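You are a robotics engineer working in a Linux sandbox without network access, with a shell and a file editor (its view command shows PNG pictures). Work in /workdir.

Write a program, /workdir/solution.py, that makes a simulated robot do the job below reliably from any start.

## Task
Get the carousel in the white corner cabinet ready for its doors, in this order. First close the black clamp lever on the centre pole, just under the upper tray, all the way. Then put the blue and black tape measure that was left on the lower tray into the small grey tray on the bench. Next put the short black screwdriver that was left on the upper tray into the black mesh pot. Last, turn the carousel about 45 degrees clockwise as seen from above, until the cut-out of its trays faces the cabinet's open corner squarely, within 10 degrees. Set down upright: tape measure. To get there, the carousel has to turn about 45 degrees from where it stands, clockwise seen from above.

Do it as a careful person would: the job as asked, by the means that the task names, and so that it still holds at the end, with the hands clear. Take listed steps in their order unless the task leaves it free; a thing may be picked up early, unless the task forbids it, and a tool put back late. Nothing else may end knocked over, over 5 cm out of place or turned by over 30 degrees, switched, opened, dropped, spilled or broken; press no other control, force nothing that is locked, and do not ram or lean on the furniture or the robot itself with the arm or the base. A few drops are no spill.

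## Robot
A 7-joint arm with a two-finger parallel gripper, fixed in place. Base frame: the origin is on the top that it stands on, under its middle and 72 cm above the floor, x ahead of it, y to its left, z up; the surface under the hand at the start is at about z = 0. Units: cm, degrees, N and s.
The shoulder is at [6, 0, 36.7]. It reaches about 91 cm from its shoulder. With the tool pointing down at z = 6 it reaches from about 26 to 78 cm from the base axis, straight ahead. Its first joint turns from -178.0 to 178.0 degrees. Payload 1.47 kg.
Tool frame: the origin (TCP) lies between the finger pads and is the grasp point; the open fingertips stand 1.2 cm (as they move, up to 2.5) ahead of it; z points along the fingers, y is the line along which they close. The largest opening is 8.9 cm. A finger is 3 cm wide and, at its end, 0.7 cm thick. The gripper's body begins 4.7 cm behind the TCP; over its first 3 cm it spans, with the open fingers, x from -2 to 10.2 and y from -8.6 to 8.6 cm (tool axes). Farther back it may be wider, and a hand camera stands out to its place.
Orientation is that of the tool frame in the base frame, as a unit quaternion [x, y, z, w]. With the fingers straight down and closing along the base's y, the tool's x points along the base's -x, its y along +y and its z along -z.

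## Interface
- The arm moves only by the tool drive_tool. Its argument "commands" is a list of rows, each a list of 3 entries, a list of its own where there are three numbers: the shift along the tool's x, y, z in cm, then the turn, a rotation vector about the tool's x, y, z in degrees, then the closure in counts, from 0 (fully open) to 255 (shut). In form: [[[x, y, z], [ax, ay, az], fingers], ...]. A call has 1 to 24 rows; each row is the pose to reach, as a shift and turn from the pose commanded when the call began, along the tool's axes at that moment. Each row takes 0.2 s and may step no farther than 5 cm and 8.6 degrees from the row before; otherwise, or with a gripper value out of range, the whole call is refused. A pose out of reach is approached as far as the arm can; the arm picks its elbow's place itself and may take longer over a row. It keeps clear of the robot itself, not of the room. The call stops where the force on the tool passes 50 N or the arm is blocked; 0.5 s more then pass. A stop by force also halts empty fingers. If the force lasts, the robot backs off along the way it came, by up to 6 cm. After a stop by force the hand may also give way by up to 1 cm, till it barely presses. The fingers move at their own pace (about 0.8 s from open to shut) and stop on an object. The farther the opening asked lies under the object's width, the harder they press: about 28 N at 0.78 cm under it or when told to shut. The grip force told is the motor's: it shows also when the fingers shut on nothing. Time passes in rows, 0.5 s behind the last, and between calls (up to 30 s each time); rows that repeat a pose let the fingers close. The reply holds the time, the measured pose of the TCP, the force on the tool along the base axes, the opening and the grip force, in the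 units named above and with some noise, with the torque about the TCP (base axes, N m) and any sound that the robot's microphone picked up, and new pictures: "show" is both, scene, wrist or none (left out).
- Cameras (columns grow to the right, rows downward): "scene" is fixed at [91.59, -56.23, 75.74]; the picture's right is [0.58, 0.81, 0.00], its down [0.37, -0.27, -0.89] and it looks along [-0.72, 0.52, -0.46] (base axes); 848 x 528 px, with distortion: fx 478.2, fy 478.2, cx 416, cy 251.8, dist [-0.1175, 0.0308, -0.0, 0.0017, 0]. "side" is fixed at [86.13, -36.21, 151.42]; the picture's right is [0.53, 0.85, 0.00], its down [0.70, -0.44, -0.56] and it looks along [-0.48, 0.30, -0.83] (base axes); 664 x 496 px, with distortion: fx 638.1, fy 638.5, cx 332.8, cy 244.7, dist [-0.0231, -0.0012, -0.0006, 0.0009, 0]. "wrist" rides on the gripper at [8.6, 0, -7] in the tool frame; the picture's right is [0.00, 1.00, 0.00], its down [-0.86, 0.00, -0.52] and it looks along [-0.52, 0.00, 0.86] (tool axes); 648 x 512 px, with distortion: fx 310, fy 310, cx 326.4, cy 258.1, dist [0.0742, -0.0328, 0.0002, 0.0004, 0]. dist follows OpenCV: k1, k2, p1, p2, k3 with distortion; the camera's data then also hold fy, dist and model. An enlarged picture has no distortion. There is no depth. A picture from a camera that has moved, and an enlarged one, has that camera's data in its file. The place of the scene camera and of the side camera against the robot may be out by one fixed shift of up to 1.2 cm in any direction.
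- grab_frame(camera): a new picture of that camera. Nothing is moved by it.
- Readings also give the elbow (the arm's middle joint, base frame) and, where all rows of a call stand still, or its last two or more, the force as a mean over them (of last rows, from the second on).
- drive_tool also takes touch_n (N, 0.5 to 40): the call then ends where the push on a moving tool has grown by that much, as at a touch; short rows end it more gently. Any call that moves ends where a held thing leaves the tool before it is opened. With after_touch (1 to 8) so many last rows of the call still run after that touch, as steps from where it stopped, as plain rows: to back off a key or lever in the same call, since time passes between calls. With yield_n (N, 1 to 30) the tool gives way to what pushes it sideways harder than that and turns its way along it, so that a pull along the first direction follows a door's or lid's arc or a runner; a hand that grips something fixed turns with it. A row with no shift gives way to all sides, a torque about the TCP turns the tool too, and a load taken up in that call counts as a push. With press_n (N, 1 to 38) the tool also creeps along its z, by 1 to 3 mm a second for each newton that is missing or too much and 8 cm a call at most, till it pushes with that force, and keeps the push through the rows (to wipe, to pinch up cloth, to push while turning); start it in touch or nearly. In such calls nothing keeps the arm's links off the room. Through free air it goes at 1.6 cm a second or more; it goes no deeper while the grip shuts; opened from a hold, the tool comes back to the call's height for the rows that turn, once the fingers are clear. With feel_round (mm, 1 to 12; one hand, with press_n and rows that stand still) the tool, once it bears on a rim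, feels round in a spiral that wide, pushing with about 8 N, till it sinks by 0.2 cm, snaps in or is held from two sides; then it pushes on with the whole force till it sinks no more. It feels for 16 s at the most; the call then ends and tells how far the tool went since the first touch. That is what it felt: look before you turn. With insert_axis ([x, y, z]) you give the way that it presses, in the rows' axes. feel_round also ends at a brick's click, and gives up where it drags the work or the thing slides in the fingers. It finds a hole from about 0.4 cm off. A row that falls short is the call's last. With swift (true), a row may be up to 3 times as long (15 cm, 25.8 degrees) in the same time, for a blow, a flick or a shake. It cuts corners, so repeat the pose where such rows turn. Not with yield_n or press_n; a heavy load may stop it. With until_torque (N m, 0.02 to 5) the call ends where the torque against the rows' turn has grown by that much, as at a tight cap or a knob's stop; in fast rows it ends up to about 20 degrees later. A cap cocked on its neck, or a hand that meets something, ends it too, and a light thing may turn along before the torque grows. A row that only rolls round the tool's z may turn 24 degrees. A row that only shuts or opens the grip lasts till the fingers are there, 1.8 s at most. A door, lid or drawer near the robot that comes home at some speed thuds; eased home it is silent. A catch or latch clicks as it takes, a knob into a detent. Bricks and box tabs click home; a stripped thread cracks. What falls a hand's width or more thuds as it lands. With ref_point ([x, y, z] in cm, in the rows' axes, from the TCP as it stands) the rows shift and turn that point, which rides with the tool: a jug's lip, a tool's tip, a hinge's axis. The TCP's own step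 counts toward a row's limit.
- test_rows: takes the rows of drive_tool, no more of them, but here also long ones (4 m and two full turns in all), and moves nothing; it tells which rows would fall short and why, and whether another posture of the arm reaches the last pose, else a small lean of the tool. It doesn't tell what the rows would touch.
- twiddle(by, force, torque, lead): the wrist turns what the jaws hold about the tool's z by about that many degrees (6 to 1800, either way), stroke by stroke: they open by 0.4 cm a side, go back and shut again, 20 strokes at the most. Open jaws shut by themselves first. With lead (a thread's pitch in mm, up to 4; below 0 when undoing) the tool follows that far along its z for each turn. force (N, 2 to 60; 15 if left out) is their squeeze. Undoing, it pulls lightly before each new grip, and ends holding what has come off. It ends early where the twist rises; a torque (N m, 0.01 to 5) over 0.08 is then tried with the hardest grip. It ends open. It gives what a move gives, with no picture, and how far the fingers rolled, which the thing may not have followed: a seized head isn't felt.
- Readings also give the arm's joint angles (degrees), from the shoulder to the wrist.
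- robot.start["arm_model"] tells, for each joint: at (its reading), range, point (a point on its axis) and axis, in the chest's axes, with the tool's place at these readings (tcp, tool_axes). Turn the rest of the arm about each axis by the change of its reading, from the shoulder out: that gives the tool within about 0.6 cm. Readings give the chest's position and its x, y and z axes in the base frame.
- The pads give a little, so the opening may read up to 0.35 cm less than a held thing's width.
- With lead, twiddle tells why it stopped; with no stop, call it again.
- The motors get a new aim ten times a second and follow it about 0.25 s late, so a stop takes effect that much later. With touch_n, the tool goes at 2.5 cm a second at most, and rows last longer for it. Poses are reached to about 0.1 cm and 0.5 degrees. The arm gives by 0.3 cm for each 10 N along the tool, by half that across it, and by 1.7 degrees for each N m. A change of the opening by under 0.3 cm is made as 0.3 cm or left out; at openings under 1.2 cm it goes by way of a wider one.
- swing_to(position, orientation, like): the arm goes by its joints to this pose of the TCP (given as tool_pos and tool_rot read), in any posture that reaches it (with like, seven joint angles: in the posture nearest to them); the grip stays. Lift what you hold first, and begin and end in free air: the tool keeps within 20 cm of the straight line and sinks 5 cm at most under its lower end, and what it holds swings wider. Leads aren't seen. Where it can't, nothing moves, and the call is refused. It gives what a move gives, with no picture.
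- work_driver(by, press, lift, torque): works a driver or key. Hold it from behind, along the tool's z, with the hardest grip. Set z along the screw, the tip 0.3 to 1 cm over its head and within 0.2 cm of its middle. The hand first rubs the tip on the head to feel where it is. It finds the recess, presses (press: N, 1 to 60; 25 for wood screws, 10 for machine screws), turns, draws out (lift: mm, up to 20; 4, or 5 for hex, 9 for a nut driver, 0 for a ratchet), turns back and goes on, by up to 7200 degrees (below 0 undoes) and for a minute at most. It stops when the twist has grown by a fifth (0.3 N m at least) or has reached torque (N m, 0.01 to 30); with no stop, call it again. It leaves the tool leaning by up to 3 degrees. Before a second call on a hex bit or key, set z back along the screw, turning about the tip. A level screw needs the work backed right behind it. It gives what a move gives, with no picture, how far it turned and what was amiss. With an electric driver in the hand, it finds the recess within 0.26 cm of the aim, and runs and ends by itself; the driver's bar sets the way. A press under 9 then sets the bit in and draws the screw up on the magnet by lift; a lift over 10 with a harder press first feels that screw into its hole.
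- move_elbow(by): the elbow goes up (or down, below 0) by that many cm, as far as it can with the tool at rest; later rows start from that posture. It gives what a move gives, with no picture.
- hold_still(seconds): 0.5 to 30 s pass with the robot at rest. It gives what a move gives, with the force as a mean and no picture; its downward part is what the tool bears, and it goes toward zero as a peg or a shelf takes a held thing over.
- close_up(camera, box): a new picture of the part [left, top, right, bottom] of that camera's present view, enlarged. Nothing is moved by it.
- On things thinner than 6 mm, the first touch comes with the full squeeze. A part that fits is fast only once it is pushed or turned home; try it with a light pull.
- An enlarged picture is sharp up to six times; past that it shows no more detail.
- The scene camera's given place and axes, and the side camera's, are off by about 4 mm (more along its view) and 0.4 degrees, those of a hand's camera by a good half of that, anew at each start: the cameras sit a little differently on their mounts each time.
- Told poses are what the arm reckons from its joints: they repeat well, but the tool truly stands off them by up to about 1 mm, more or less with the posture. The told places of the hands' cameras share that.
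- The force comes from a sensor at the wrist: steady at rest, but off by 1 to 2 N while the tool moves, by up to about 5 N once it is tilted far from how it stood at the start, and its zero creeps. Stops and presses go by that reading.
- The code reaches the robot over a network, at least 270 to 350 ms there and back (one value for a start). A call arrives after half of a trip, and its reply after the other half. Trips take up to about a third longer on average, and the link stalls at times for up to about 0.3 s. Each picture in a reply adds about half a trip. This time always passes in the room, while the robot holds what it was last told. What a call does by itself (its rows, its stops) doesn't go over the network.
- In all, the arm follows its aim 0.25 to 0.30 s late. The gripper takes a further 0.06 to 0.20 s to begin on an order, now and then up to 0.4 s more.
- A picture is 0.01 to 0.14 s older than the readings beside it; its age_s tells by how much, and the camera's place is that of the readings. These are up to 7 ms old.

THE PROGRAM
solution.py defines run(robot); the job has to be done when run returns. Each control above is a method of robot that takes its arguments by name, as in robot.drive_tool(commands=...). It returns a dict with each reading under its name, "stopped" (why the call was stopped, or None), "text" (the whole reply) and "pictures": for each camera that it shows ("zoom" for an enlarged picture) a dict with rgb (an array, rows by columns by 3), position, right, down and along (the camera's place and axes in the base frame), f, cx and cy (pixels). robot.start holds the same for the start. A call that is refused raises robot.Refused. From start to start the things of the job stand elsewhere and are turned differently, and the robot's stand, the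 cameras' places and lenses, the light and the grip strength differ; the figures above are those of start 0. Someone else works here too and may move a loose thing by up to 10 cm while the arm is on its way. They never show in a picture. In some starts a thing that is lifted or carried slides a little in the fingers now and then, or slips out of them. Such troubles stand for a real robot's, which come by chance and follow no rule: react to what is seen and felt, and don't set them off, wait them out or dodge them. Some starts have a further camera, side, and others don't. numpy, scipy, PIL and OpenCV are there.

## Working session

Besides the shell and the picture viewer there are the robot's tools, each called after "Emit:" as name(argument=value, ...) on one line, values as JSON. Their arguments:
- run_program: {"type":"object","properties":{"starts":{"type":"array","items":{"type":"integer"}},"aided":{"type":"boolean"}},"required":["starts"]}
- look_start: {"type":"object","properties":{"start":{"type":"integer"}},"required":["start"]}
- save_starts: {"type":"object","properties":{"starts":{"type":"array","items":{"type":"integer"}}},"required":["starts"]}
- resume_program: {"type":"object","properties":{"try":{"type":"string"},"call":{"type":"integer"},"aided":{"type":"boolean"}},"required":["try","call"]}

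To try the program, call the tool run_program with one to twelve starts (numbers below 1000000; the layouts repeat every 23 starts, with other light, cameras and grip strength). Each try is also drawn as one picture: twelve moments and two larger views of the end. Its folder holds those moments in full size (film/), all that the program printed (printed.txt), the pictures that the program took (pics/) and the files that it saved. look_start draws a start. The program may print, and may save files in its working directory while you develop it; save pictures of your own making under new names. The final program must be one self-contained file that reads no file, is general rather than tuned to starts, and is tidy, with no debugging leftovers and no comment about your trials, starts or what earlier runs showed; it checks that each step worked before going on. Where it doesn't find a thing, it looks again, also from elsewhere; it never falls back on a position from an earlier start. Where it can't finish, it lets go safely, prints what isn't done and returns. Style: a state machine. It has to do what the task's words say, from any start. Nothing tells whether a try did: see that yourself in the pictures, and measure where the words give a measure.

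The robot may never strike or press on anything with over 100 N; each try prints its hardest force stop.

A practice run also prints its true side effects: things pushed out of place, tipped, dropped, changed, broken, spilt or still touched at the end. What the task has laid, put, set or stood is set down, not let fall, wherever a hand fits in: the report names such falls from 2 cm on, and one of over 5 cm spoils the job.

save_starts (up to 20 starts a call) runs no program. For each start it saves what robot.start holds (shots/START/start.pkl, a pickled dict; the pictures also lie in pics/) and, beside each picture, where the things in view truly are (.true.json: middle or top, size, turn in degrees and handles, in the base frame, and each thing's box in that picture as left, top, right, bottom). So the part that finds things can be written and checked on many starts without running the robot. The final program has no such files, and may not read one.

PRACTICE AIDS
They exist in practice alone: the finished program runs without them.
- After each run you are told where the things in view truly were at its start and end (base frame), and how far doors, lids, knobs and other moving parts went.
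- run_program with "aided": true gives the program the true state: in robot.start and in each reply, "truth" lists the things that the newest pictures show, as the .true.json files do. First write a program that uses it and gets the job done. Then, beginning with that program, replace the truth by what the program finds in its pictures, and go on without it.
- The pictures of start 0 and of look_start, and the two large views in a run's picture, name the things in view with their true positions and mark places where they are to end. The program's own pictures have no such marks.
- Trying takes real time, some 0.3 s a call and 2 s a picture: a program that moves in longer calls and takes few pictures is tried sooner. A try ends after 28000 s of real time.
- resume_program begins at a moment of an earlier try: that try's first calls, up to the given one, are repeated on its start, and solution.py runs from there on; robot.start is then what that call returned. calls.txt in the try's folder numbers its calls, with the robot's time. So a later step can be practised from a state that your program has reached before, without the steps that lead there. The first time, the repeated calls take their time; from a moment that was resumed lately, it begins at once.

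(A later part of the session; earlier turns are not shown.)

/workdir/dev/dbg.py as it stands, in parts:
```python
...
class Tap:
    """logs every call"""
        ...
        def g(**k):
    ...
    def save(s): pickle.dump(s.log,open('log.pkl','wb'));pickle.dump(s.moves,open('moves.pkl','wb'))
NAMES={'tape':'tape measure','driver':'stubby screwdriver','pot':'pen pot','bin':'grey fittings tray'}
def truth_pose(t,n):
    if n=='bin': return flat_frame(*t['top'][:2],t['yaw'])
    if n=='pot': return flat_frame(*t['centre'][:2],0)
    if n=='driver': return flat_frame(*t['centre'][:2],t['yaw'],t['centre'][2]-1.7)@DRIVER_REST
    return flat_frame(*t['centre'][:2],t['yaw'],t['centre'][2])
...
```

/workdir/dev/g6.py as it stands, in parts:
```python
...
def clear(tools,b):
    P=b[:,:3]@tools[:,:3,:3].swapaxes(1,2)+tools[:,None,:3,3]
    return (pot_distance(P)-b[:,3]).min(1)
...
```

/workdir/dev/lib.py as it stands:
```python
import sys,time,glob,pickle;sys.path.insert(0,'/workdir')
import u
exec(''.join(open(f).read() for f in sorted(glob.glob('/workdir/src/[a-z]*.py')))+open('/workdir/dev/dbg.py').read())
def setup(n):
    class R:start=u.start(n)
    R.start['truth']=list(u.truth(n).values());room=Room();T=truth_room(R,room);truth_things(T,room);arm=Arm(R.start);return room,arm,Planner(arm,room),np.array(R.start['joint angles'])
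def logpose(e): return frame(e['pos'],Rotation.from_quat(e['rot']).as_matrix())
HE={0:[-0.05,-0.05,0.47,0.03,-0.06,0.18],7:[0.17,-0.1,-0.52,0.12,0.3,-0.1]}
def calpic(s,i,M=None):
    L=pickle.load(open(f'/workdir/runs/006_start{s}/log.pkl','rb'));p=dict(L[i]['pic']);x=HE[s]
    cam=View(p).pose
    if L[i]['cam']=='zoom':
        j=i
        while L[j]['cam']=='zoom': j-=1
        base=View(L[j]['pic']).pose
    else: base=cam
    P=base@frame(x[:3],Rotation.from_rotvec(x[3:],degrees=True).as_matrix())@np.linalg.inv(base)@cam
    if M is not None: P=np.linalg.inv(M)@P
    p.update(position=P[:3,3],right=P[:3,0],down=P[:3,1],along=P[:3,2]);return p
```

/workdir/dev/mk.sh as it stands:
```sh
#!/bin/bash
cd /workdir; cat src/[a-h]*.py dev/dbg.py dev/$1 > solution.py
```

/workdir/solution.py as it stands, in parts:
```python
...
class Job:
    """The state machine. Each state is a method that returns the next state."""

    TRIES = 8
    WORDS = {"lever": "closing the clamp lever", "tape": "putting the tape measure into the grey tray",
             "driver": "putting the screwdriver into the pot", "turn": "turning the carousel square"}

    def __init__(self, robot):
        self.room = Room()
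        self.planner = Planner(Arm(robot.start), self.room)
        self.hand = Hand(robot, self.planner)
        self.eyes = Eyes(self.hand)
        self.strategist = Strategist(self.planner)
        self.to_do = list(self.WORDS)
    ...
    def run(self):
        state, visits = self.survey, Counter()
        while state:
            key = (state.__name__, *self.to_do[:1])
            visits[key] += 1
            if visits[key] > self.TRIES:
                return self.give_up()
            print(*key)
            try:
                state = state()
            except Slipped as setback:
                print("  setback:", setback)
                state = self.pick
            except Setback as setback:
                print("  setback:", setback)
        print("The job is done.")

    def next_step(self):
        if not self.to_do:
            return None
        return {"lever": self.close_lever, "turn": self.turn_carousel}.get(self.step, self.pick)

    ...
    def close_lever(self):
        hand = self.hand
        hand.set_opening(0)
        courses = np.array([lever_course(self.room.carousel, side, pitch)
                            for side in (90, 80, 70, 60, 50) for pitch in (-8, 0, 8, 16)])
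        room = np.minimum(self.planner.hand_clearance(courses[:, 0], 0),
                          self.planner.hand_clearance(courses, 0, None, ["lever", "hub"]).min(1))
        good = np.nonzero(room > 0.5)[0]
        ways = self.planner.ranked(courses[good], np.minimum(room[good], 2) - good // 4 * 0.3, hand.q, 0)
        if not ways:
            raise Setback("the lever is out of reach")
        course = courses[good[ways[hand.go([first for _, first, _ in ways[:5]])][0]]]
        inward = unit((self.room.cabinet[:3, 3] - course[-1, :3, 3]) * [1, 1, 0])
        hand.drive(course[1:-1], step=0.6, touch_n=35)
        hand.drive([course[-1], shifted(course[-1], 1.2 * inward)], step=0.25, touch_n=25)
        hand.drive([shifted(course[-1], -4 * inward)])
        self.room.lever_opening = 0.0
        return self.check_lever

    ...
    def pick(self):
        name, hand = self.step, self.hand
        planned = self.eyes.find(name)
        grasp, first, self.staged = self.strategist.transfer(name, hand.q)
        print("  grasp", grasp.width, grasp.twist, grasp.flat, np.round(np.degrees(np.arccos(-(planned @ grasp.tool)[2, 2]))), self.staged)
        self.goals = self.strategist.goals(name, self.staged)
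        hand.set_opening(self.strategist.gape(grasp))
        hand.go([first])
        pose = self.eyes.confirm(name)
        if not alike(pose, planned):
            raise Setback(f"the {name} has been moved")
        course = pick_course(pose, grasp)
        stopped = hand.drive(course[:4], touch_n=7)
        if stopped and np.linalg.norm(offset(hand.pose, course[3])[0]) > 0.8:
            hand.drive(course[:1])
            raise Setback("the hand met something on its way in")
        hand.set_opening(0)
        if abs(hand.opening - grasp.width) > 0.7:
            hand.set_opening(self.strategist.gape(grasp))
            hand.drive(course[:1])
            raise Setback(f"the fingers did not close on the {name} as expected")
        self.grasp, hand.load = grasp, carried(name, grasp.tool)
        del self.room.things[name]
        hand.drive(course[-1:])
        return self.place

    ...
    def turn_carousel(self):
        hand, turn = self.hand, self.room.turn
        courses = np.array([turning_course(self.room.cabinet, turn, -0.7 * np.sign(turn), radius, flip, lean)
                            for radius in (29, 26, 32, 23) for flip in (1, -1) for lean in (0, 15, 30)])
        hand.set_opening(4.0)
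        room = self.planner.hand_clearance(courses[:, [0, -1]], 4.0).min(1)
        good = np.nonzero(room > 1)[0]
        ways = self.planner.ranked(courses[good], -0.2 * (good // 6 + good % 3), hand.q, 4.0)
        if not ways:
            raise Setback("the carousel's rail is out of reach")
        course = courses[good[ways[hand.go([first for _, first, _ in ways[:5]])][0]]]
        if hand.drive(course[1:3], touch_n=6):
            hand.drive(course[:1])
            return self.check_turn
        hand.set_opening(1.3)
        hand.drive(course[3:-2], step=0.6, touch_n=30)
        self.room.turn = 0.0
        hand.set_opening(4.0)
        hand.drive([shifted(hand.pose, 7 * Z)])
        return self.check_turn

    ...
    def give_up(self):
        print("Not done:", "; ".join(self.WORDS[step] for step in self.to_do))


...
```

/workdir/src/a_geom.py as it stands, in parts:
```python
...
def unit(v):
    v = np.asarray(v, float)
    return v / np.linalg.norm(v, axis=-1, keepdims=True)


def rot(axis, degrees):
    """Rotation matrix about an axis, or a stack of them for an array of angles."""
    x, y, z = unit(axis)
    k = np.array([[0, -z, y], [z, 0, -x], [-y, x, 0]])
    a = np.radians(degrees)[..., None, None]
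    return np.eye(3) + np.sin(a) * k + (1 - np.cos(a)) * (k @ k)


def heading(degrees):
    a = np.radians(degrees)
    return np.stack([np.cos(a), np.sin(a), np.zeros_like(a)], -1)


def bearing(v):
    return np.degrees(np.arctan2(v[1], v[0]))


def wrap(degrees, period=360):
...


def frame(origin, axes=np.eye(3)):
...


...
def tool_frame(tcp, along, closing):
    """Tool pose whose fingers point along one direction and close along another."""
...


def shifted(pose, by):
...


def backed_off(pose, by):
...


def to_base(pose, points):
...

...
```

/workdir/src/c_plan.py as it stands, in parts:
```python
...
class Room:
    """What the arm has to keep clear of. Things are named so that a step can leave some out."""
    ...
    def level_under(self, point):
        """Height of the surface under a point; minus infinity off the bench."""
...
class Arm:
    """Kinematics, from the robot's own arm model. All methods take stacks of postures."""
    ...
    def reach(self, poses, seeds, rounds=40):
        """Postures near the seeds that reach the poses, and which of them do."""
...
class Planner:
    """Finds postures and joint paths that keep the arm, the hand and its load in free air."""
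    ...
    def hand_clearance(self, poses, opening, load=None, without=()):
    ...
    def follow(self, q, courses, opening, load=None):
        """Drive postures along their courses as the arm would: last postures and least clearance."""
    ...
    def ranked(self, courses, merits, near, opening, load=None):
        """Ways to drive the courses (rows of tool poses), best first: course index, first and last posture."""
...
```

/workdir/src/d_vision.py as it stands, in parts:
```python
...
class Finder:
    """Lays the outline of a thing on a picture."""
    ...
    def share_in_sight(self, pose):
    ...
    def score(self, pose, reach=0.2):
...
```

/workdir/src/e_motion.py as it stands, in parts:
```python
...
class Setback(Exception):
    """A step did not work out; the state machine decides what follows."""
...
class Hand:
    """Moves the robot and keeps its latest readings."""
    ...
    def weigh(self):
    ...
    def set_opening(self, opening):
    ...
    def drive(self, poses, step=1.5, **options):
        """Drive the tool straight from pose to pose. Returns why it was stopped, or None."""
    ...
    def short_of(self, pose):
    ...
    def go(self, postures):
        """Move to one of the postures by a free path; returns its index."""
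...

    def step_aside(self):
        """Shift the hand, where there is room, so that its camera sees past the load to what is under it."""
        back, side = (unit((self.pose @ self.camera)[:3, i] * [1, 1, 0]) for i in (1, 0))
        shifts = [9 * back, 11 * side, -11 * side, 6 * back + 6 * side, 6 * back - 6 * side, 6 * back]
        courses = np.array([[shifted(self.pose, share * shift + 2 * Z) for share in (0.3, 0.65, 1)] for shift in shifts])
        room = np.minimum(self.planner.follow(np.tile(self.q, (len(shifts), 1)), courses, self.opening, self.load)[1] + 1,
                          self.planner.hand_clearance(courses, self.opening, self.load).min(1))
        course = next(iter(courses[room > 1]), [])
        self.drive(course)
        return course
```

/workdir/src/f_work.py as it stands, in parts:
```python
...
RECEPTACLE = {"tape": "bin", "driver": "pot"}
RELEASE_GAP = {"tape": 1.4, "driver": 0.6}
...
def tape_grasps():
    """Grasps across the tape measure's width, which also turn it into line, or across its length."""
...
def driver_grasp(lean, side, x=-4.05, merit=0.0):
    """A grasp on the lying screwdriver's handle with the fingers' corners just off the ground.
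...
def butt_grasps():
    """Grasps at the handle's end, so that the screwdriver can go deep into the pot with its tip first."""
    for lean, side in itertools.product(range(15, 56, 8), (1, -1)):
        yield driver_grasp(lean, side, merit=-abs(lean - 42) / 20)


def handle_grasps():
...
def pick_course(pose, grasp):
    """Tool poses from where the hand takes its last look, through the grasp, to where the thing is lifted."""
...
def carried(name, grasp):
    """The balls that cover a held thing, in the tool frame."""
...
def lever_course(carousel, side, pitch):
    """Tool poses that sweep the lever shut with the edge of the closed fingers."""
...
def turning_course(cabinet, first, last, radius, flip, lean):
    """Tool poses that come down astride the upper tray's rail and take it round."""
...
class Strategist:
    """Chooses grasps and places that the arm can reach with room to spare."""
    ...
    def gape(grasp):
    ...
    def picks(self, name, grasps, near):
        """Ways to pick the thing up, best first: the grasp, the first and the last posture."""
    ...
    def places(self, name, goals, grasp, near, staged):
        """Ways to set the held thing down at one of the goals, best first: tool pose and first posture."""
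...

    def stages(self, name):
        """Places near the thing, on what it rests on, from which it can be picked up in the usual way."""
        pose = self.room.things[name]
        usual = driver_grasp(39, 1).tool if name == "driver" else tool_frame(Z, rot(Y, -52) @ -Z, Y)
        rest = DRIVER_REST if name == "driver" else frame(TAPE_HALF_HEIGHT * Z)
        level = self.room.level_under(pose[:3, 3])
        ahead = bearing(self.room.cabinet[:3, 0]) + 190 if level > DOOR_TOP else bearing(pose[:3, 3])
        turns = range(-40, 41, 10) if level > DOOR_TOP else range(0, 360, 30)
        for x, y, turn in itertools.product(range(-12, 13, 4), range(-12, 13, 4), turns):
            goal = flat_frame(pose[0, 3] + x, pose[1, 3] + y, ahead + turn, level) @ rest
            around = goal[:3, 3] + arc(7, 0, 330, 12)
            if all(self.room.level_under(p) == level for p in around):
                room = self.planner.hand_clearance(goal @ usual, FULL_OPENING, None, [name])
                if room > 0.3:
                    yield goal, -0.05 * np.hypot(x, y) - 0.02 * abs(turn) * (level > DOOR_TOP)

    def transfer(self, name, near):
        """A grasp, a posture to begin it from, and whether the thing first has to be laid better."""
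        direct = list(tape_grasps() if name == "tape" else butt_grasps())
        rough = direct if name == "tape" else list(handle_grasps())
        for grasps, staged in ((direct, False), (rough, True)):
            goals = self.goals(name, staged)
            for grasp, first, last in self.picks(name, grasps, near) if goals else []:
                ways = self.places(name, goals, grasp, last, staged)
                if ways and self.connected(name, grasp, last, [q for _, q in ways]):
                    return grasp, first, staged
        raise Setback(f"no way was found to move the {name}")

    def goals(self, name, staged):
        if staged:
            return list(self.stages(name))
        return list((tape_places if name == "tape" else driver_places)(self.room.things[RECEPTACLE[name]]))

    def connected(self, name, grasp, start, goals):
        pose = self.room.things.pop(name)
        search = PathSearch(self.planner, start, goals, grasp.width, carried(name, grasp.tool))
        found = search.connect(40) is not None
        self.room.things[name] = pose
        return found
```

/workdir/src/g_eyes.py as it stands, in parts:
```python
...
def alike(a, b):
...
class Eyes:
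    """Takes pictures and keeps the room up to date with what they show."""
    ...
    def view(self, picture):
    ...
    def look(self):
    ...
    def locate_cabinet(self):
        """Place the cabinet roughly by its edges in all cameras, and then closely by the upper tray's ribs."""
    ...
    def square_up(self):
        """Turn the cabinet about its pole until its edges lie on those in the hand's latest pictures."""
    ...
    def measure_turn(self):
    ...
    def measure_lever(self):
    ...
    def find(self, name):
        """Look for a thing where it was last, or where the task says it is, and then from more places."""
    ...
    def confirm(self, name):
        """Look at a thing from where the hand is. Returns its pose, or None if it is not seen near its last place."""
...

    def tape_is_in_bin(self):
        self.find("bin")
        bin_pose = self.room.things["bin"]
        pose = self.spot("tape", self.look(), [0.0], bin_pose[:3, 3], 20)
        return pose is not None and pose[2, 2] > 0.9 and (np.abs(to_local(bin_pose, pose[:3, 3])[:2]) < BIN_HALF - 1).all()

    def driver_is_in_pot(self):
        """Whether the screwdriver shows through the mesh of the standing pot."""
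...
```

```bash
cd /workdir; python - <<'E'
p='src/e_motion.py';s=open(p).read()
a=s.index('    def step_aside(')
s=s[:a]+'''    def shift_by_any(self, shifts):
        """Make the first of the shifts for which there is room."""
        courses = np.array([[shifted(self.pose, share * shift) for share in (0.3, 0.65, 1)] for shift in shifts])
        arm_room = self.planner.follow(np.tile(self.q, (len(shifts), 1)), courses, self.opening, self.load)[1]
        hand_room = self.planner.hand_clearance(courses, self.opening, self.load).min(1)
        for course in courses[(arm_room > 0) & (hand_room > 1)][:1]:
            self.drive(course[-1:])


'''
open(p,'w').write(s)
p='src/g_eyes.py';s=open(p).read()
s=s.replace('''    def tape_is_in_bin(self):''','''    def peek(self, name):
        """Confirm a thing that the held one may hide, shifting the hand aside to see it."""
        finder, last = Finder(name, self.look()), self.room.things[name]

        def worth(shift):
            return min(finder.share_in_sight(shifted(last, -shift)), 0.85) - 0.02 * np.linalg.norm(shift)
        shifts = [0 * Z] + [far * heading(around) + 2 * Z for far in (4, 7, 10) for around in range(0, 360, 30)]
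        self.hand.shift_by_any(sorted(shifts, key=worth, reverse=True))
        return self.confirm(name)

    def tape_is_in_bin(self):''')
open(p,'w').write(s)
p='src/f_work.py';s=open(p).read()
s=s.replace("itertools.product(range(15, 56, 8), (1, -1)):\n        yield driver_grasp(lean, side, merit=-abs(lean - 42) / 20)","itertools.product(range(0, 50, 8), (1, -1)):\n        yield driver_grasp(lean, side, merit=-abs(lean - 28) / 25)")
s=s.replace('''usual = driver_grasp(39, 1).tool if name == "driver" else tool_frame(Z, rot(Y, -52) @ -Z, Y)''','''usual = driver_grasp(32, -1).tool if name == "driver" else tool_frame(Z, rot(Y, -52) @ -Z, -Y)''')
s=s.replace('''    def stages(self, name):
        """Places near the thing, on what it rests on, from which it can be picked up in the usual way."""
        pose = self.room.things[name]
''','''    def stages(self, name, pose):
        """Places on the surface under a pose from which the thing can be picked up in the usual way."""
''')
s=s.replace("return list(self.stages(name))","return list(self.stages(name, self.room.things[name]))")
open(p,'w').write(s)
E
cat > src/h_job.py <<'E'
# ---------------------------------------------------------------- the job

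class Job:
    """The state machine. Each state is a method that returns the next state, and is tried again after a setback."""

    TRIES = 8
    WORDS = {"lever": "closing the clamp lever", "tape": "putting the tape measure into the grey tray",
             "driver": "putting the screwdriver into the pot", "turn": "turning the carousel square"}

    def __init__(self, robot):
        self.room = Room()
        self.planner = Planner(Arm(robot.start), self.room)
        self.hand = Hand(robot, self.planner)
        self.eyes = Eyes(self.hand)
        self.strategist = Strategist(self.planner)
        self.to_do, self.visits = list(self.WORDS), Counter()
        self.grasp, self.stages, self.doubted = None, None, None

    @property
    def step(self):
        return self.to_do[0]

    def run(self):
        state = self.survey
        while state:
            self.visits[state.__name__] += 1
            if self.visits[state.__name__] > self.TRIES:
                return self.give_up()
            print(f"{self.step}: {state.__name__}")
            try:
                state = state()
            except Setback as setback:
                print("  setback:", setback)
                state = self.recover if isinstance(setback, Slipped) else state
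        print("The job is done.")

    def finish_step(self):
        self.to_do.pop(0)
        self.visits.clear()
        return {"tape": self.pick, "driver": self.pick, "turn": self.check_turn}[self.step] if self.to_do else None

    def survey(self):
        self.eyes.locate_cabinet()
        return self.find_things

    def find_things(self):
        for name in ("driver", "pot", "bin", "tape"):
            if name not in self.room.things:
                self.eyes.find(name)
        self.eyes.square_up()
        return self.check_lever

    def check_lever(self):
        return self.finish_step() if self.eyes.measure_lever() < 9 else self.close_lever

    def close_lever(self):
        hand = self.hand
        hand.set_opening(0)
        courses = np.array([lever_course(self.room.carousel, side, pitch)
                            for side in (90, 80, 70, 60, 50) for pitch in (-8, 0, 8, 16)])
        room = np.minimum(self.planner.hand_clearance(courses[:, 0], 0),
                          self.planner.hand_clearance(courses, 0, None, ["lever", "hub"]).min(1))
        good = np.nonzero(room > 0.5)[0]
        ways = self.planner.ranked(courses[good], np.minimum(room[good], 2) - good // 4 * 0.3, hand.q, 0)
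        if not ways:
            raise Setback("the lever is out of reach")
        course = courses[good[ways[hand.go([first for _, first, _ in ways[:5]])][0]]]
        inward = unit((self.room.cabinet[:3, 3] - course[-1, :3, 3]) * [1, 1, 0])
        firmness = min(self.visits["close_lever"] - 1, 3)
        hand.drive([*course[1:], shifted(course[-1], 0.5 * firmness * inward)], step=0.5, touch_n=8 + 7 * firmness)
        self.room.lever_opening = 0.0
        hand.drive([shifted(course[-1], -4 * inward)])
        return self.check_lever

    def pick(self):
        name, hand = self.step, self.hand
        planned = self.eyes.find(name)
        grasp, first, self.stages = self.strategist.transfer(name, hand.q)
        hand.set_opening(self.strategist.gape(grasp))
        hand.go([first])
        pose = self.confirmed(name, planned, self.eyes.confirm(name))
        course = pick_course(pose, grasp)
        stopped = hand.drive(course[:4], touch_n=7)
        if stopped and hand.short_of(course[3]) > 0.8:
            hand.drive(course[:1])
            raise Setback("the hand met something on its way in")
        hand.set_opening(0)
        if abs(hand.opening - grasp.width) > 0.7:
            hand.set_opening(self.strategist.gape(grasp))
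            hand.drive(course[:1])
            raise Setback(f"the fingers did not close on the {name} as expected")
        self.grasp, hand.load = grasp, carried(name, grasp.tool)
        del self.room.things[name]
        hand.drive(course[-1:], step=0.8)
        return self.place

    def confirmed(self, name, planned, seen):
        """The pose to work with after a last look. One that shows nothing is overruled by a second finding."""
        if seen is None and self.doubted is not None and alike(self.doubted, planned):
            return planned
        self.doubted = planned if seen is None else None
        if seen is None or not alike(seen, planned):
            raise Setback(f"the {name} is not where it was")
        return seen

    def place(self):
        name, hand, receptacle = self.step, self.hand, RECEPTACLE[self.step]
        if self.stages:
            self.set_down(self.carry(self.stages, True))
            return self.pick
        planned = self.room.things[receptacle] if self.doubted is None else self.eyes.find(receptacle)
        goal = self.carry(self.strategist.goals(name), False)
        hover = hand.pose
        pose = self.confirmed(receptacle, planned, self.eyes.peek(receptacle))
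        hand.drive([hover])
        self.set_down(pose @ np.linalg.inv(planned) @ goal)
        return self.check_placed

    def carry(self, goals, staged):
        """Take the held thing to a place above one of the goals. Returns the tool pose that sets it down."""
        ways = self.strategist.places(self.step, goals, self.grasp, self.hand.q, staged)
        if not ways:
            raise Setback(f"no way was found to set the {self.step} down")
        return ways[self.hand.go([first for _, first in ways])][0]

    def set_down(self, goal):
        """Lower the held thing until it touches, or hangs as deep in the pot as the fingers allow, and let go."""
        name, hand = self.step, self.hand
        above = frame([*goal[:2, 3], hand.pose[2, 3]], goal[:3, :3])
        hangs = name == "driver" and not self.stages
        hand.drive([above])
        if not hand.drive([shifted(goal, 1.5 * Z)], step=0.5, touch_n=3.5):
            hand.drive([shifted(goal, -1.0 * Z * (not hangs))], step=0.15, touch_n=2.5)
        if hand.pose[2, 3] - goal[2, 3] > 2.2 and self.visits["place"] < self.TRIES - 3:
            hand.drive([above])
            raise Setback(f"the {name} met something on its way down")
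        held, hand.load = hand.opening, None
        self.room.things[name] = hand.pose @ np.linalg.inv(self.grasp.tool)
        hand.set_opening(max(held, self.grasp.width) + RELEASE_GAP[name])
        if hangs:
            self.leave_pot(held)
        hand.drive([backed_off(hand.pose, 1.0 * (name == "tape")), above], step=1.0)

    def leave_pot(self, held):
        """Draw the fingers out, narrowing them if the pot's weight comes along."""
        hand = self.hand
        down = hand.pose
        for narrower in (0.2, 0.8, 1.5):
            rest = hand.weigh()
            hand.drive([shifted(down, 1.5 * Z)], step=0.3)
            extra = hand.weigh() - rest
            print("  extra weight", extra)
            if extra < 0.7:
                return
            hand.drive([down], step=0.3, touch_n=3)
            hand.set_opening(held - narrower)

    def recover(self):
        """After a slip: the thing has come down somewhere near the place under the hand."""
        tcp = self.hand.pose[:3, 3]
        self.room.things[self.step] = frame([*tcp[:2], max(self.room.level_under(tcp), 0) + 2])
        near = np.linalg.norm((self.room.things[RECEPTACLE[self.step]][:3, 3] - tcp)[:2]) < 12
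        return self.check_placed if near else self.pick

    def check_placed(self):
        placed = self.eyes.tape_is_in_bin() if self.step == "tape" else self.eyes.driver_is_in_pot()
        return self.finish_step() if placed else self.pick

    def check_turn(self):
        return self.finish_step() if abs(self.eyes.measure_turn()) < 4 else self.turn_carousel

    def turn_carousel(self):
        hand, turn = self.hand, self.room.turn
        courses = np.array([turning_course(self.room.cabinet, turn, -0.7 * np.sign(turn), radius, flip, lean)
                            for radius in (29, 26, 32, 23) for flip in (1, -1) for lean in (0, 15, 30)])
        hand.set_opening(4.0)
        room = self.planner.hand_clearance(courses[:, [0, -1]], 4.0).min(1)
        good = np.nonzero(room > 1)[0]
        ways = self.planner.ranked(courses[good], -0.2 * (good // 6 + good % 3), hand.q, 4.0)
        if not ways:
            raise Setback("the carousel's rail is out of reach")
        course = courses[good[ways[hand.go([first for _, first, _ in ways[:5]])][0]]]
        if hand.drive(course[1:3], touch_n=6):
            hand.drive(course[:1])
            return self.check_turn
        hand.set_opening(1.3)
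        if not hand.drive(course[3:-4], step=0.6, touch_n=25):
            hand.drive(course[-4:-2], step=0.2, touch_n=15)
        self.room.turn = 0.0
        hand.set_opening(4.0)
        hand.drive([shifted(hand.pose, 7 * Z)])
        return self.check_turn

    def give_up(self):
        """Set down what is held, if need be straight under the hand, and tell what is left."""
        hand = self.hand
        try:
            if hand.load is not None:
                self.stages = list(self.strategist.stages(self.step, hand.pose))
                self.set_down(self.carry(self.stages, True))
        except Setback:
            if hand.load is not None:
                hand.load, above = None, hand.pose
                hand.drive([shifted(above, -above[2, 3] * Z)], step=0.5, touch_n=4)
                hand.set_opening(hand.opening + 1.5)
                hand.drive([above])
        print("Not done:", "; ".join(self.WORDS[step] for step in self.to_do))


def run(robot):
    Job(robot).run()
E
python - <<'E'
p='/workdir/src/f_work.py';s=open(p).read()
a=s.index('    def transfer(');b=s.index('    def connected(')
s=s[:a]+'''    def transfer(self, name, near):
        """A grasp, a posture to begin it from, and the stages to choose from if the thing first has to be laid better."""
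        direct = list(tape_grasps() if name == "tape" else butt_grasps())
        rough = direct if name == "tape" else list(handle_grasps())
        for grasps, staged in ((direct, False), (rough, True)):
            goals = list(self.stages(name, self.room.things[name])) if staged else self.goals(name)
            for grasp, first, last in self.picks(name, grasps, near) if goals else []:
                ways = self.places(name, goals, grasp, last, staged)
                if ways and self.connected(name, grasp, last, [q for _, q in ways]):
                    return grasp, first, goals if staged else None
        raise Setback(f"no way was found to move the {name}")

    def goals(self, name):
        return list((tape_places if name == "tape" else driver_places)(self.room.things[RECEPTACLE[name]]))

'''+s[b:]+"\n\n"
open(p,'w').write(s)
E
cd dev; cat > g8.py <<'E'
from lib import *
from multiprocessing import Pool
cv2.setNumThreads(1)
def one(a):
    n,name=a
    room,arm,pl,q0=setup(n);room.lever_opening=0;S=Strategist(pl);t0=time.time()
    if name=='driver': room.things['tape']=room.things['bin']@frame(3.65*Z)
    P=room.things[name];c=np.linalg.inv(room.cabinet)@P;o='%2d %s (%.0f %.0f) yaw %4.0f '%(n,name,c[0,3],c[1,3],bearing(c[:3,0]))
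    for k in range(3):
        try: g,first,st=S.transfer(name,q0)
        except Setback as e: o+=' FAIL';break
        T=pick_course(room.things[name],g)[3];room_=pl.hand_clearance(np.array(pick_course(room.things[name],g)[:4]),S.gape(g)).min()
        last=arm.reach(pick_course(room.things[name],g)[-1],first)[0][0]
        P=room.things.pop(name);w=S.places(name,st or S.goals(name),g,last,bool(st));goal=w[0][0]@np.linalg.inv(g.tool)
        o+='| w%.0f tw%d lean %.0f cam%+d gap %.1f -> tool %.0f '%(g.width,g.twist,np.degrees(np.arccos(-T[2,2])),np.sign(T[2,0]),room_,np.degrees(np.arccos(-w[0][0][2,2])))
        if not st:
            o+='gap %.2f tip %.1f'%(pl.hand_clearance(w[0][0],g.width+RELEASE_GAP[name]),to_base(goal,4.8*X)[2]);break
        o+='STAGED';room.things[name]=goal
    return o+' %.1fs'%(time.time()-t0)
if __name__=='__main__':
    for r in Pool(2).imap(one,[(n,k) for k in sys.argv[1:] for n in range(23)]): print(r,flush=True)
E
OMP_NUM_THREADS=1 python g8.py driver tape
```

```text
 0 driver (24 -8) yaw  -51 | w4 tw0 lean 30 cam-1 gap 0.9 -> tool 30 STAGED| w4 tw0 lean 24 cam+1 gap 1.0 -> tool 49 gap 0.64 tip 2.1 2.2s
 1 driver (21 -13) yaw  152 | w4 tw0 lean 15 cam+1 gap 1.0 -> tool 15 STAGED| w4 tw0 lean 24 cam+1 gap 1.0 -> tool 49 gap 0.64 tip 2.1 2.1s
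 2 driver (26 -1) yaw   32 | w4 tw0 lean 30 cam+1 gap 0.9 -> tool 30 STAGED| w4 tw0 lean 24 cam+1 gap 1.0 -> tool 49 gap 0.64 tip 2.1 2.2s
 3 driver (18 -2) yaw  160 | w4 tw0 lean 32 cam-1 gap 0.9 -> tool 41 gap 0.59 tip 2.1 1.0s
 4 driver (16 -9) yaw -166 | w4 tw0 lean 32 cam+1 gap 0.9 -> tool 61 gap 0.71 tip 2.6 1.0s
 5 driver (34 -4) yaw  -59 | w4 tw0 lean 15 cam-1 gap 1.0 -> tool 15 STAGED| w4 tw0 lean 24 cam+1 gap 1.0 -> tool 49 gap 0.64 tip 2.1 1.9s
 6 driver (17 -2) yaw -146 | w4 tw0 lean 32 cam+1 gap 0.9 -> tool 51 gap 0.58 tip 2.1 1.1s
 7 driver (12 -11) yaw -129 | w4 tw0 lean 40 cam+1 gap 0.9 -> tool 43 gap 0.84 tip 2.6 1.0s
 8 driver (29 -3) yaw   87 | w4 tw0 lean 30 cam+1 gap 0.9 -> tool 30 STAGED| w4 tw0 lean 24 cam-1 gap 1.0 -> tool 49 gap 0.64 tip 2.1 2.1s
 9 driver (27 -0) yaw  -56 | w4 tw0 lean 30 cam-1 gap 0.9 -> tool 30 STAGED| w4 tw0 lean 24 cam+1 gap 1.0 -> tool 49 gap 0.64 tip 2.1 1.6s
10 driver (16 2) yaw   66  FAIL 0.4s
11 driver (27 -10) yaw  106 | w4 tw0 lean 45 cam+1 gap 0.9 -> tool 45 STAGED| w4 tw0 lean 8 cam+1 gap 1.0 -> tool 65 gap 0.66 tip 2.1 2.2s
12 driver (26 -15) yaw -103 | w4 tw0 lean 40 cam+1 gap 0.9 -> tool 43 gap 0.84 tip 2.6 1.0s
13 driver (25 -10) yaw -129 | w4 tw0 lean 32 cam+1 gap 0.9 -> tool 61 gap 0.71 tip 2.6 1.0s
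14 driver (19 -11) yaw  -35 | w4 tw0 lean 30 cam-1 gap 0.9 -> tool 30 STAGED| w4 tw0 lean 16 cam-1 gap 1.0 -> tool 57 gap 0.60 tip 2.1 2.3s
15 driver (35 -1) yaw  -63 | w4 tw0 lean 0 cam+1 gap 0.9 -> tool 73 gap 0.79 tip 2.6 1.7s
16 driver (27 -12) yaw -115 | w4 tw0 lean 32 cam+1 gap 0.9 -> tool 41 gap 0.59 tip 2.1 1.8s
17 driver (22 4) yaw   55 | w4 tw0 lean 30 cam+1 gap 0.4 -> tool 30 STAGED| w4 tw0 lean 24 cam+1 gap 1.0 -> tool 49 gap 0.64 tip 2.1 2.5s
18 driver (28 -13) yaw -100 | w4 tw0 lean 40 cam+1 gap 0.9 -> tool 43 gap 0.82 tip 2.6 1.7s
19 driver (18 -1) yaw -145 | w4 tw0 lean 32 cam+1 gap 0.9 -> tool 51 gap 0.58 tip 2.1 1.4s
20 driver (13 -14) yaw -152 | w4 tw0 lean 40 cam+1 gap 0.9 -> tool 43 gap 0.82 tip 2.6 1.2s
21 driver (17 -6) yaw -138 | w4 tw0 lean 32 cam+1 gap 0.9 -> tool 51 gap 0.58 tip 2.1 1.2s
22 driver (21 -5) yaw   37 | w4 tw0 lean 45 cam+1 gap 0.9 -> tool 45 STAGED| w4 tw0 lean 24 cam+1 gap 1.0 -> tool 49 gap 0.64 tip 2.1 1.9s
 0 tape (34 -0) yaw -142 | w3 tw0 lean 52 cam+1 gap 1.1 -> tool 52 gap 1.56 tip 3.7 1.2s
 1 tape (34 -1) yaw -152 | w3 tw0 lean 52 cam+1 gap 1.1 -> tool 52 gap 1.26 tip 3.7 1.3s
 2 tape (15 -3) yaw   12 | w3 tw11 lean 60 cam+1 gap 1.1 -> tool 60 gap 1.41 tip 3.6 1.9s
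 3 tape (32 -13) yaw  164  FAIL 2.8s
 4 tape (24 -11) yaw -101 | w3 tw0 lean 60 cam+1 gap 0.9 -> tool 60 gap 1.01 tip 3.7 1.9s
 5 tape (30 -15) yaw   29 | w3 tw-11 lean 45 cam+1 gap 0.8 -> tool 45 gap 0.99 tip 3.7 2.1s
 6 tape (23 -4) yaw  -42 | w7 tw0 lean 52 cam+1 gap 0.8 -> tool 52 gap 1.03 tip 3.7 2.7s
 7 tape (16 1) yaw  170 | w3 tw0 lean 60 cam+1 gap 0.4 -> tool 60 gap 1.19 tip 3.7 5.4s
 8 tape (21 -11) yaw   36 | w3 tw0 lean 52 cam+1 gap 1.1 -> tool 52 gap 1.04 tip 3.6 4.8s
 9 tape (26 -3) yaw -179 | w3 tw0 lean 52 cam+1 gap 1.1 -> tool 52 gap 1.04 tip 3.6 1.7s
10 tape (22 -5) yaw  104 | w7 tw0 lean 52 cam+1 gap 0.7 -> tool 52 gap 0.28 tip 3.6 3.6s
11 tape (33 -7) yaw  135 | w7 tw0 lean 45 cam+1 gap 0.7 -> tool 45 gap 1.01 tip 3.7 1.6s
12 tape (13 -7) yaw  -92  FAIL 2.7s
13 tape (31 -7) yaw   78 | w3 tw-11 lean 52 cam+1 gap 1.1 -> tool 52 gap 1.04 tip 3.6 3.6s
14 tape (26 -7) yaw -108 | w3 tw-22 lean 60 cam+1 gap 1.0 -> tool 60 gap 0.41 tip 3.7 1.7s
15 tape (29 2) yaw  162 | w3 tw0 lean 45 cam+1 gap 0.9 -> tool 45 gap 1.72 tip 3.7 1.4s
16 tape (17 -12) yaw -154 | w3 tw0 lean 52 cam+1 gap 1.1 -> tool 52 gap 1.04 tip 3.6 2.0s
17 tape (20 -10) yaw  180 | w3 tw11 lean 60 cam+1 gap 1.2 -> tool 60 gap 1.00 tip 3.7 2.1s
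18 tape (28 -3) yaw  138 | w7 tw0 lean 52 cam+1 gap 0.8 -> tool 52 gap 1.03 tip 3.7 1.6s
19 tape (31 -1) yaw   24 | w3 tw0 lean 45 cam+1 gap 0.8 -> tool 45 gap 0.99 tip 3.7 1.7s
20 tape (12 -4) yaw -120 | w3 tw-11 lean 60 cam+1 gap 0.9 -> tool 60 gap 1.01 tip 3.7 3.0s
21 tape (20 -10) yaw   29 | w3 tw0 lean 52 cam+1 gap 1.1 -> tool 52 gap 1.04 tip 3.6 1.7s
22 tape (26 -15) yaw  101 | w3 tw0 lean 52 cam+1 gap 1.1 -> tool 52 gap 1.04 tip 3.6 2.6s
```

```bash
cd /workdir; cat > dev/run.py <<'E'
def _report(eyes,name,pose):
    T={t['name']:t for t in eyes.robot.log[-1]['truth'] or []}
    if pose is None: print('    spot',name,None);return
    o=''
    if NAMES[name] in T:
        t=T[NAMES[name]];TP=truth_pose(t,name);o='err %s yaw %.1f tilt %s'%(np.round((pose[:3,3]-TP[:3,3]),2),wrap(bearing(pose[:3,0])-bearing(TP[:3,0]),180 if name=='bin' else 360),t.get('tilt'))
    print('    spot',name,np.round(pose[:3,3],1),'%.0f'%bearing(pose[:3,0]),'score %.2f'%Finder(name,eyes.view(eyes.robot.log[-1]['pic'])).score(pose),o)
def _wrap(cls,n,after):
    f=getattr(cls,n)
    def g(s,*a,**k):
        if hasattr(s,'robot') and n not in('study_tray','square_up','spot'): s.robot.tag=n+' '+' '.join(x for x in a if isinstance(x,str))
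        t=time.process_time();r=f(s,*a,**k);after(s,r,time.process_time()-t,*a);return r
    setattr(cls,n,g)
def _cab(s):
    room=s.room;o='    cab %s yaw %.2f turn %.2f mount %s'%(np.round(room.cabinet[:2,3],2),bearing(room.cabinet[:3,0]),room.turn,np.round(s.ribs.error,2))
    T={t['name']:t for t in s.robot.log[-1]['truth'] or []}
    if 'carousel' in T: o+=' true %s %.1f'%(T['carousel']['pivot'][:2],T['carousel']['now'])
    print(o)
_wrap(Eyes,'find',lambda s,r,t,n:_report(s,n,r))
_wrap(Eyes,'confirm',lambda s,r,t,n:_report(s,n,r))
_wrap(Eyes,'study_tray',lambda s,r,t,*a:(print('    study',r),_cab(s)))
_wrap(Eyes,'square_up',lambda s,r,t:_cab(s))
_wrap(Eyes,'measure_lever',lambda s,r,t:print('    lever',r))
_wrap(Eyes,'tape_is_in_bin',lambda s,r,t:(print('    in bin',r),_report(s,'tape',s.room.things['tape'])))
_wrap(Eyes,'driver_is_in_pot',lambda s,r,t:print('    in pot',r))
_wrap(Strategist,'transfer',lambda s,r,t,n,q:print('    grasp w',r[0].width,'twist',r[0].twist,'flat',r[0].flat,'lean %.0f'%np.degrees(np.arccos(-(s.room.things[n]@r[0].tool)[2,2])),'cam',np.sign((s.room.things[n]@r[0].tool)[2,0]),'staged',bool(r[2]),'%.1fs'%t))
def run(robot):
    robot=Tap(robot)
    try: Job(robot).run()
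    finally: robot.save()
E
bash dev/mk.sh run.py; python -c "import solution"; grep -n "swing\|def save" dev/dbg.py | head
```

```text
18:                if n=='swing_to': print('  #%d swing'%s.n,r['t'],np.round(k['like']).astype(int).tolist(),'dev %.1f'%np.abs(np.array(r['joint angles'])-k['like']).max(),r['tool_pos'],r['grip_width'],r['contact_force'],r['stopped'] or '',[l for l in r['text'].split('\n') if 'hear' in l] or '')
26:    def save(s): pickle.dump(s.log,open('log.pkl','wb'));pickle.dump(s.moves,open('moves.pkl','wb'))
```

Emit:
run_program(starts=[0,4,7,9], aided=true)

```text
start 0: the program crashed; ended at 0 s after 1 calls; force stops 0; side effects: none; picture: runs/012_start0/film.png
truly, at the start (base frame, cm): tray clamp lever middle [14.2, 63.0, 30.8], turned to 70.0 degrees (shut 0.0, open 70.0); tape measure middle [20.8, 35.5, 12.7], turned 128.0 degrees; grey fittings tray top [27.4, -26.9, 0.3], turned -54.0 degrees; stubby screwdriver middle [13.5, 45.8, 42.6], turned -141.0 degrees; pen pot middle [9.9, -18.9, 4.9], turned 19.0 degrees; carousel middle [18.8, 71.3, 16.2], turned to 45.0 degrees (shut 0.0, open 360.0); upper left door holder middle [24.1, 48.3, 82.1], turned to 18.0 degrees (shut 0.0, open 19.0)
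truly, at the end (base frame, cm): tray clamp lever middle [14.2, 63.0, 30.8], turned to 70.0 degrees (shut 0.0, open 70.0); tape measure middle [20.8, 35.5, 12.7], turned 128.0 degrees; grey fittings tray top [27.4, -26.9, 0.3], turned -54.0 degrees; stubby screwdriver middle [13.5, 45.8, 42.6], turned -141.0 degrees; pen pot middle [9.9, -18.9, 4.9], turned 19.0 degrees; carousel middle [18.8, 71.3, 16.2], turned to 45.0 degrees (shut 0.0, open 360.0); upper left door holder middle [24.1, 48.3, 82.1], turned to 18.0 degrees (shut 0.0, open 19.0)
truly, parts that move: tray clamp lever turns from 0 (shut) to 70 (open) degrees: 70 at the start, 70 to 70 on the way, 70 at the end; carousel turns from 0 (shut) to 360 (open) degrees: 45 at the start, 45 to 45 on the way, 45 at the end; upper left door holder turns from 0 (shut) to 19 (open) degrees: 18 at the start, 18 to 18 on the way, 18 at the end
lever: survey
Traceback (most recent call last):
  File "solution.py", line 1763, in run
    try: Job(robot).run()
         ~~~~~~~~~~~~~~^^
  File "solution.py", line 1519, in run
    state = state()
  File "solution.py", line 1531, in survey
    self.eyes.locate_cabinet()
    ~~~~~~~~~~~~~~~~~~~~~~~~^^
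  File "solution.py", line 1376, in locate_cabinet
    wrist = self.look()
  File "solution.py", line 1332, in look
    return self.view(self.robot.grab_frame(camera="wrist")["pictures"]["wrist"])
                     ~~~~~~~~~~~~~~~~~~~~~^^^^^^^^^^^^^^^^
  File "solution.py", line 1721, in g
    s.log.append(dict(tag=s.tag,cam=c,n=s.n,pic=p,truth=r.get('truth'),q=s.last['joint angles'],pos=s.last['tool_pos'],rot=s.last['tool_rot'],w=s.last['grip_width']) if hasattr(s,'last') else dict(tag=s.tag,cam=c,n=s.n,pic=p,truth=r.get('truth')))
                                                                         ~~~~~~^^^^^^^^^^^^^^^^
TypeError: 'function' object is not subscriptable

start 4: the program crashed; ended at 1 s after 1 calls; force stops 0; side effects: none; picture: runs/012_start4/film.png
truly, at the start (base frame, cm): tray clamp lever middle [14.2, 63.0, 30.8], turned to 70.0 degrees (shut 0.0, open 70.0); tape measure middle [10.1, 45.4, 12.7], turned 169.0 degrees; grey fittings tray top [35.0, -33.1, 0.3], turned -145.0 degrees; stubby screwdriver middle [11.9, 53.2, 42.6], turned 104.0 degrees; pen pot middle [18.3, -22.3, 4.9], turned -67.0 degrees; carousel middle [18.8, 71.3, 16.2], turned to 45.0 degrees (shut 0.0, open 360.0); upper left door holder middle [24.1, 48.3, 82.1], turned to 18.0 degrees (shut 0.0, open 19.0); upper carousel tray middle [18.0, 72.5, 40.0], slid to -7.0 (shut 0.0, open 12.0)
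truly, at the end (base frame, cm): tray clamp lever middle [14.2, 63.0, 30.8], turned to 70.0 degrees (shut 0.0, open 70.0); tape measure middle [10.1, 45.4, 12.7], turned 169.0 degrees; grey fittings tray top [35.0, -33.1, 0.3], turned -145.0 degrees; stubby screwdriver middle [11.9, 53.2, 42.6], turned 104.0 degrees; pen pot middle [18.3, -22.3, 4.9], turned -67.0 degrees; carousel middle [18.8, 71.3, 16.2], turned to 45.0 degrees (shut 0.0, open 360.0); upper left door holder middle [24.1, 48.3, 82.1], turned to 18.0 degrees (shut 0.0, open 19.0); upper carousel tray middle [18.0, 72.5, 40.0], slid to -7.0 (shut 0.0, open 12.0)
truly, parts that move: tray clamp lever turns from 0 (shut) to 70 (open) degrees: 70 at the start, 70 to 70 on the way, 70 at the end; carousel turns from 0 (shut) to 360 (open) degrees: 45 at the start, 45 to 45 on the way, 45 at the end; upper left door holder turns from 0 (shut) to 19 (open) degrees: 18 at the start, 18 to 18 on the way, 18 at the end; upper carousel tray slides from 0 (shut) to 120 (open) mm: -70 at the start, -70 to -70 on the way, -70 at the end
lever: survey
Traceback (most recent call last):
  File "solution.py", line 1763, in run
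    try: Job(robot).run()
         ~~~~~~~~~~~~~~^^
  File "solution.py", line 1519, in run
    state = state()
  File "solution.py", line 1531, in survey
    self.eyes.locate_cabinet()
    ~~~~~~~~~~~~~~~~~~~~~~~~^^
  File "solution.py", line 1376, in locate_cabinet
    wrist = self.look()
  File "solution.py", line 1332, in look
    return self.view(self.robot.grab_frame(camera="wrist")["pictures"]["wrist"])
                     ~~~~~~~~~~~~~~~~~~~~~^^^^^^^^^^^^^^^^
  File "solution.py", line 1721, in g
    s.log.append(dict(tag=s.tag,cam=c,n=s.n,pic=p,truth=r.get('truth'),q=s.last['joint angles'],pos=s.last['tool_pos'],rot=s.last['tool_rot'],w=s.last['grip_width']) if hasattr(s,'last') else dict(tag=s.tag,cam=c,n=s.n,pic=p,truth=r.get('truth')))
                                                                         ~~~~~~^^^^^^^^^^^^^^^^
TypeError: 'function' object is not subscriptable

start 7: the program crashed; ended at 1 s after 1 calls; force stops 0; side effects: none; picture: runs/012_start7/film.png
truly, at the start (base frame, cm): tray clamp lever middle [21.3, 55.9, 30.8], turned to 70.0 degrees (shut 0.0, open 70.0); tape measure middle [29.7, 46.5, 12.7], turned 80.0 degrees; grey fittings tray top [33.4, -37.1, 0.3], turned -58.0 degrees; stubby screwdriver middle [17.6, 50.3, 42.6], turned 141.0 degrees; pen pot middle [18.5, -23.3, 4.9], turned 13.0 degrees; carousel middle [25.9, 64.3, 16.2], turned to 45.0 degrees (shut 0.0, open 360.0); upper left door holder middle [31.2, 41.2, 82.1], turned to 18.0 degrees (shut 0.0, open 19.0)
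truly, at the end (base frame, cm): tray clamp lever middle [21.3, 55.9, 30.8], turned to 70.0 degrees (shut 0.0, open 70.0); tape measure middle [29.7, 46.5, 12.7], turned 80.0 degrees; grey fittings tray top [33.4, -37.1, 0.3], turned -58.0 degrees; stubby screwdriver middle [17.6, 50.3, 42.6], turned 141.0 degrees; pen pot middle [18.5, -23.3, 4.9], turned 13.0 degrees; carousel middle [25.9, 64.3, 16.2], turned to 45.0 degrees (shut 0.0, open 360.0); upper left door holder middle [31.2, 41.2, 82.1], turned to 18.0 degrees (shut 0.0, open 19.0)
truly, parts that move: tray clamp lever turns from 0 (shut) to 70 (open) degrees: 70 at the start, 70 to 70 on the way, 70 at the end; carousel turns from 0 (shut) to 360 (open) degrees: 45 at the start, 45 to 45 on the way, 45 at the end; upper left door holder turns from 0 (shut) to 19 (open) degrees: 18 at the start, 18 to 18 on the way, 18 at the end
lever: survey
Traceback (most recent call last):
  File "solution.py", line 1763, in run
    try: Job(robot).run()
         ~~~~~~~~~~~~~~^^
  File "solution.py", line 1519, in run
    state = state()
  File "solution.py", line 1531, in survey
    self.eyes.locate_cabinet()
    ~~~~~~~~~~~~~~~~~~~~~~~~^^
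  File "solution.py", line 1376, in locate_cabinet
    wrist = self.look()
  File "solution.py", line 1332, in look
    return self.view(self.robot.grab_frame(camera="wrist")["pictures"]["wrist"])
                     ~~~~~~~~~~~~~~~~~~~~~^^^^^^^^^^^^^^^^
  File "solution.py", line 1721, in g
    s.log.append(dict(tag=s.tag,cam=c,n=s.n,pic=p,truth=r.get('truth'),q=s.last['joint angles'],pos=s.last['tool_pos'],rot=s.last['tool_rot'],w=s.last['grip_width']) if hasattr(s,'last') else dict(tag=s.tag,cam=c,n=s.n,pic=p,truth=r.get('truth')))
                                                                         ~~~~~~^^^^^^^^^^^^^^^^
TypeError: 'function' object is not subscriptable

start 9: the program crashed; ended at 0 s after 1 calls; force stops 0; side effects: none; picture: runs/012_start9/film.png
truly, at the start (base frame, cm): tray clamp lever middle [14.2, 63.0, 30.8], turned to 70.0 degrees (shut 0.0, open 70.0); tape measure middle [18.1, 43.2, 12.7], turned 91.0 degrees; grey fittings tray top [32.7, -24.7, 0.3], turned -141.0 degrees; stubby screwdriver middle [21.1, 42.6, 42.6], turned -146.0 degrees; pen pot middle [13.6, -19.2, 4.9], turned 131.0 degrees; carousel middle [18.9, 71.3, 16.2], turned to 45.0 degrees (shut 0.0, open 360.0)
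truly, at the end (base frame, cm): tray clamp lever middle [14.2, 63.0, 30.8], turned to 70.0 degrees (shut 0.0, open 70.0); tape measure middle [18.1, 43.2, 12.7], turned 91.0 degrees; grey fittings tray top [32.7, -24.7, 0.3], turned -141.0 degrees; stubby screwdriver middle [21.1, 42.6, 42.6], turned -146.0 degrees; pen pot middle [13.6, -19.2, 4.9], turned 131.0 degrees; carousel middle [18.9, 71.3, 16.2], turned to 45.0 degrees (shut 0.0, open 360.0)
truly, parts that move: tray clamp lever turns from 0 (shut) to 70 (open) degrees: 70 at the start, 70 to 70 on the way, 70 at the end; carousel turns from 0 (shut) to 360 (open) degrees: 45 at the start, 45 to 45 on the way, 45 at the end
lever: survey
Traceback (most recent call last):
  File "solution.py", line 1763, in run
    try: Job(robot).run()
         ~~~~~~~~~~~~~~^^
  File "solution.py", line 1519, in run
    state = state()
  File "solution.py", line 1531, in survey
    self.eyes.locate_cabinet()
    ~~~~~~~~~~~~~~~~~~~~~~~~^^
  File "solution.py", line 1376, in locate_cabinet
    wrist = self.look()
  File "solution.py", line 1332, in look
    return self.view(self.robot.grab_frame(camera="wrist")["pictures"]["wrist"])
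                     ~~~~~~~~~~~~~~~~~~~~~^^^^^^^^^^^^^^^^
  File "solution.py", line 1721, in g
    s.log.append(dict(tag=s.tag,cam=c,n=s.n,pic=p,truth=r.get('truth'),q=s.last['joint angles'],pos=s.last['tool_pos'],rot=s.last['tool_rot'],w=s.last['grip_width']) if hasattr(s,'last') else dict(tag=s.tag,cam=c,n=s.n,pic=p,truth=r.get('truth')))
                                                                         ~~~~~~^^^^^^^^^^^^^^^^
TypeError: 'function' object is not subscriptable
```

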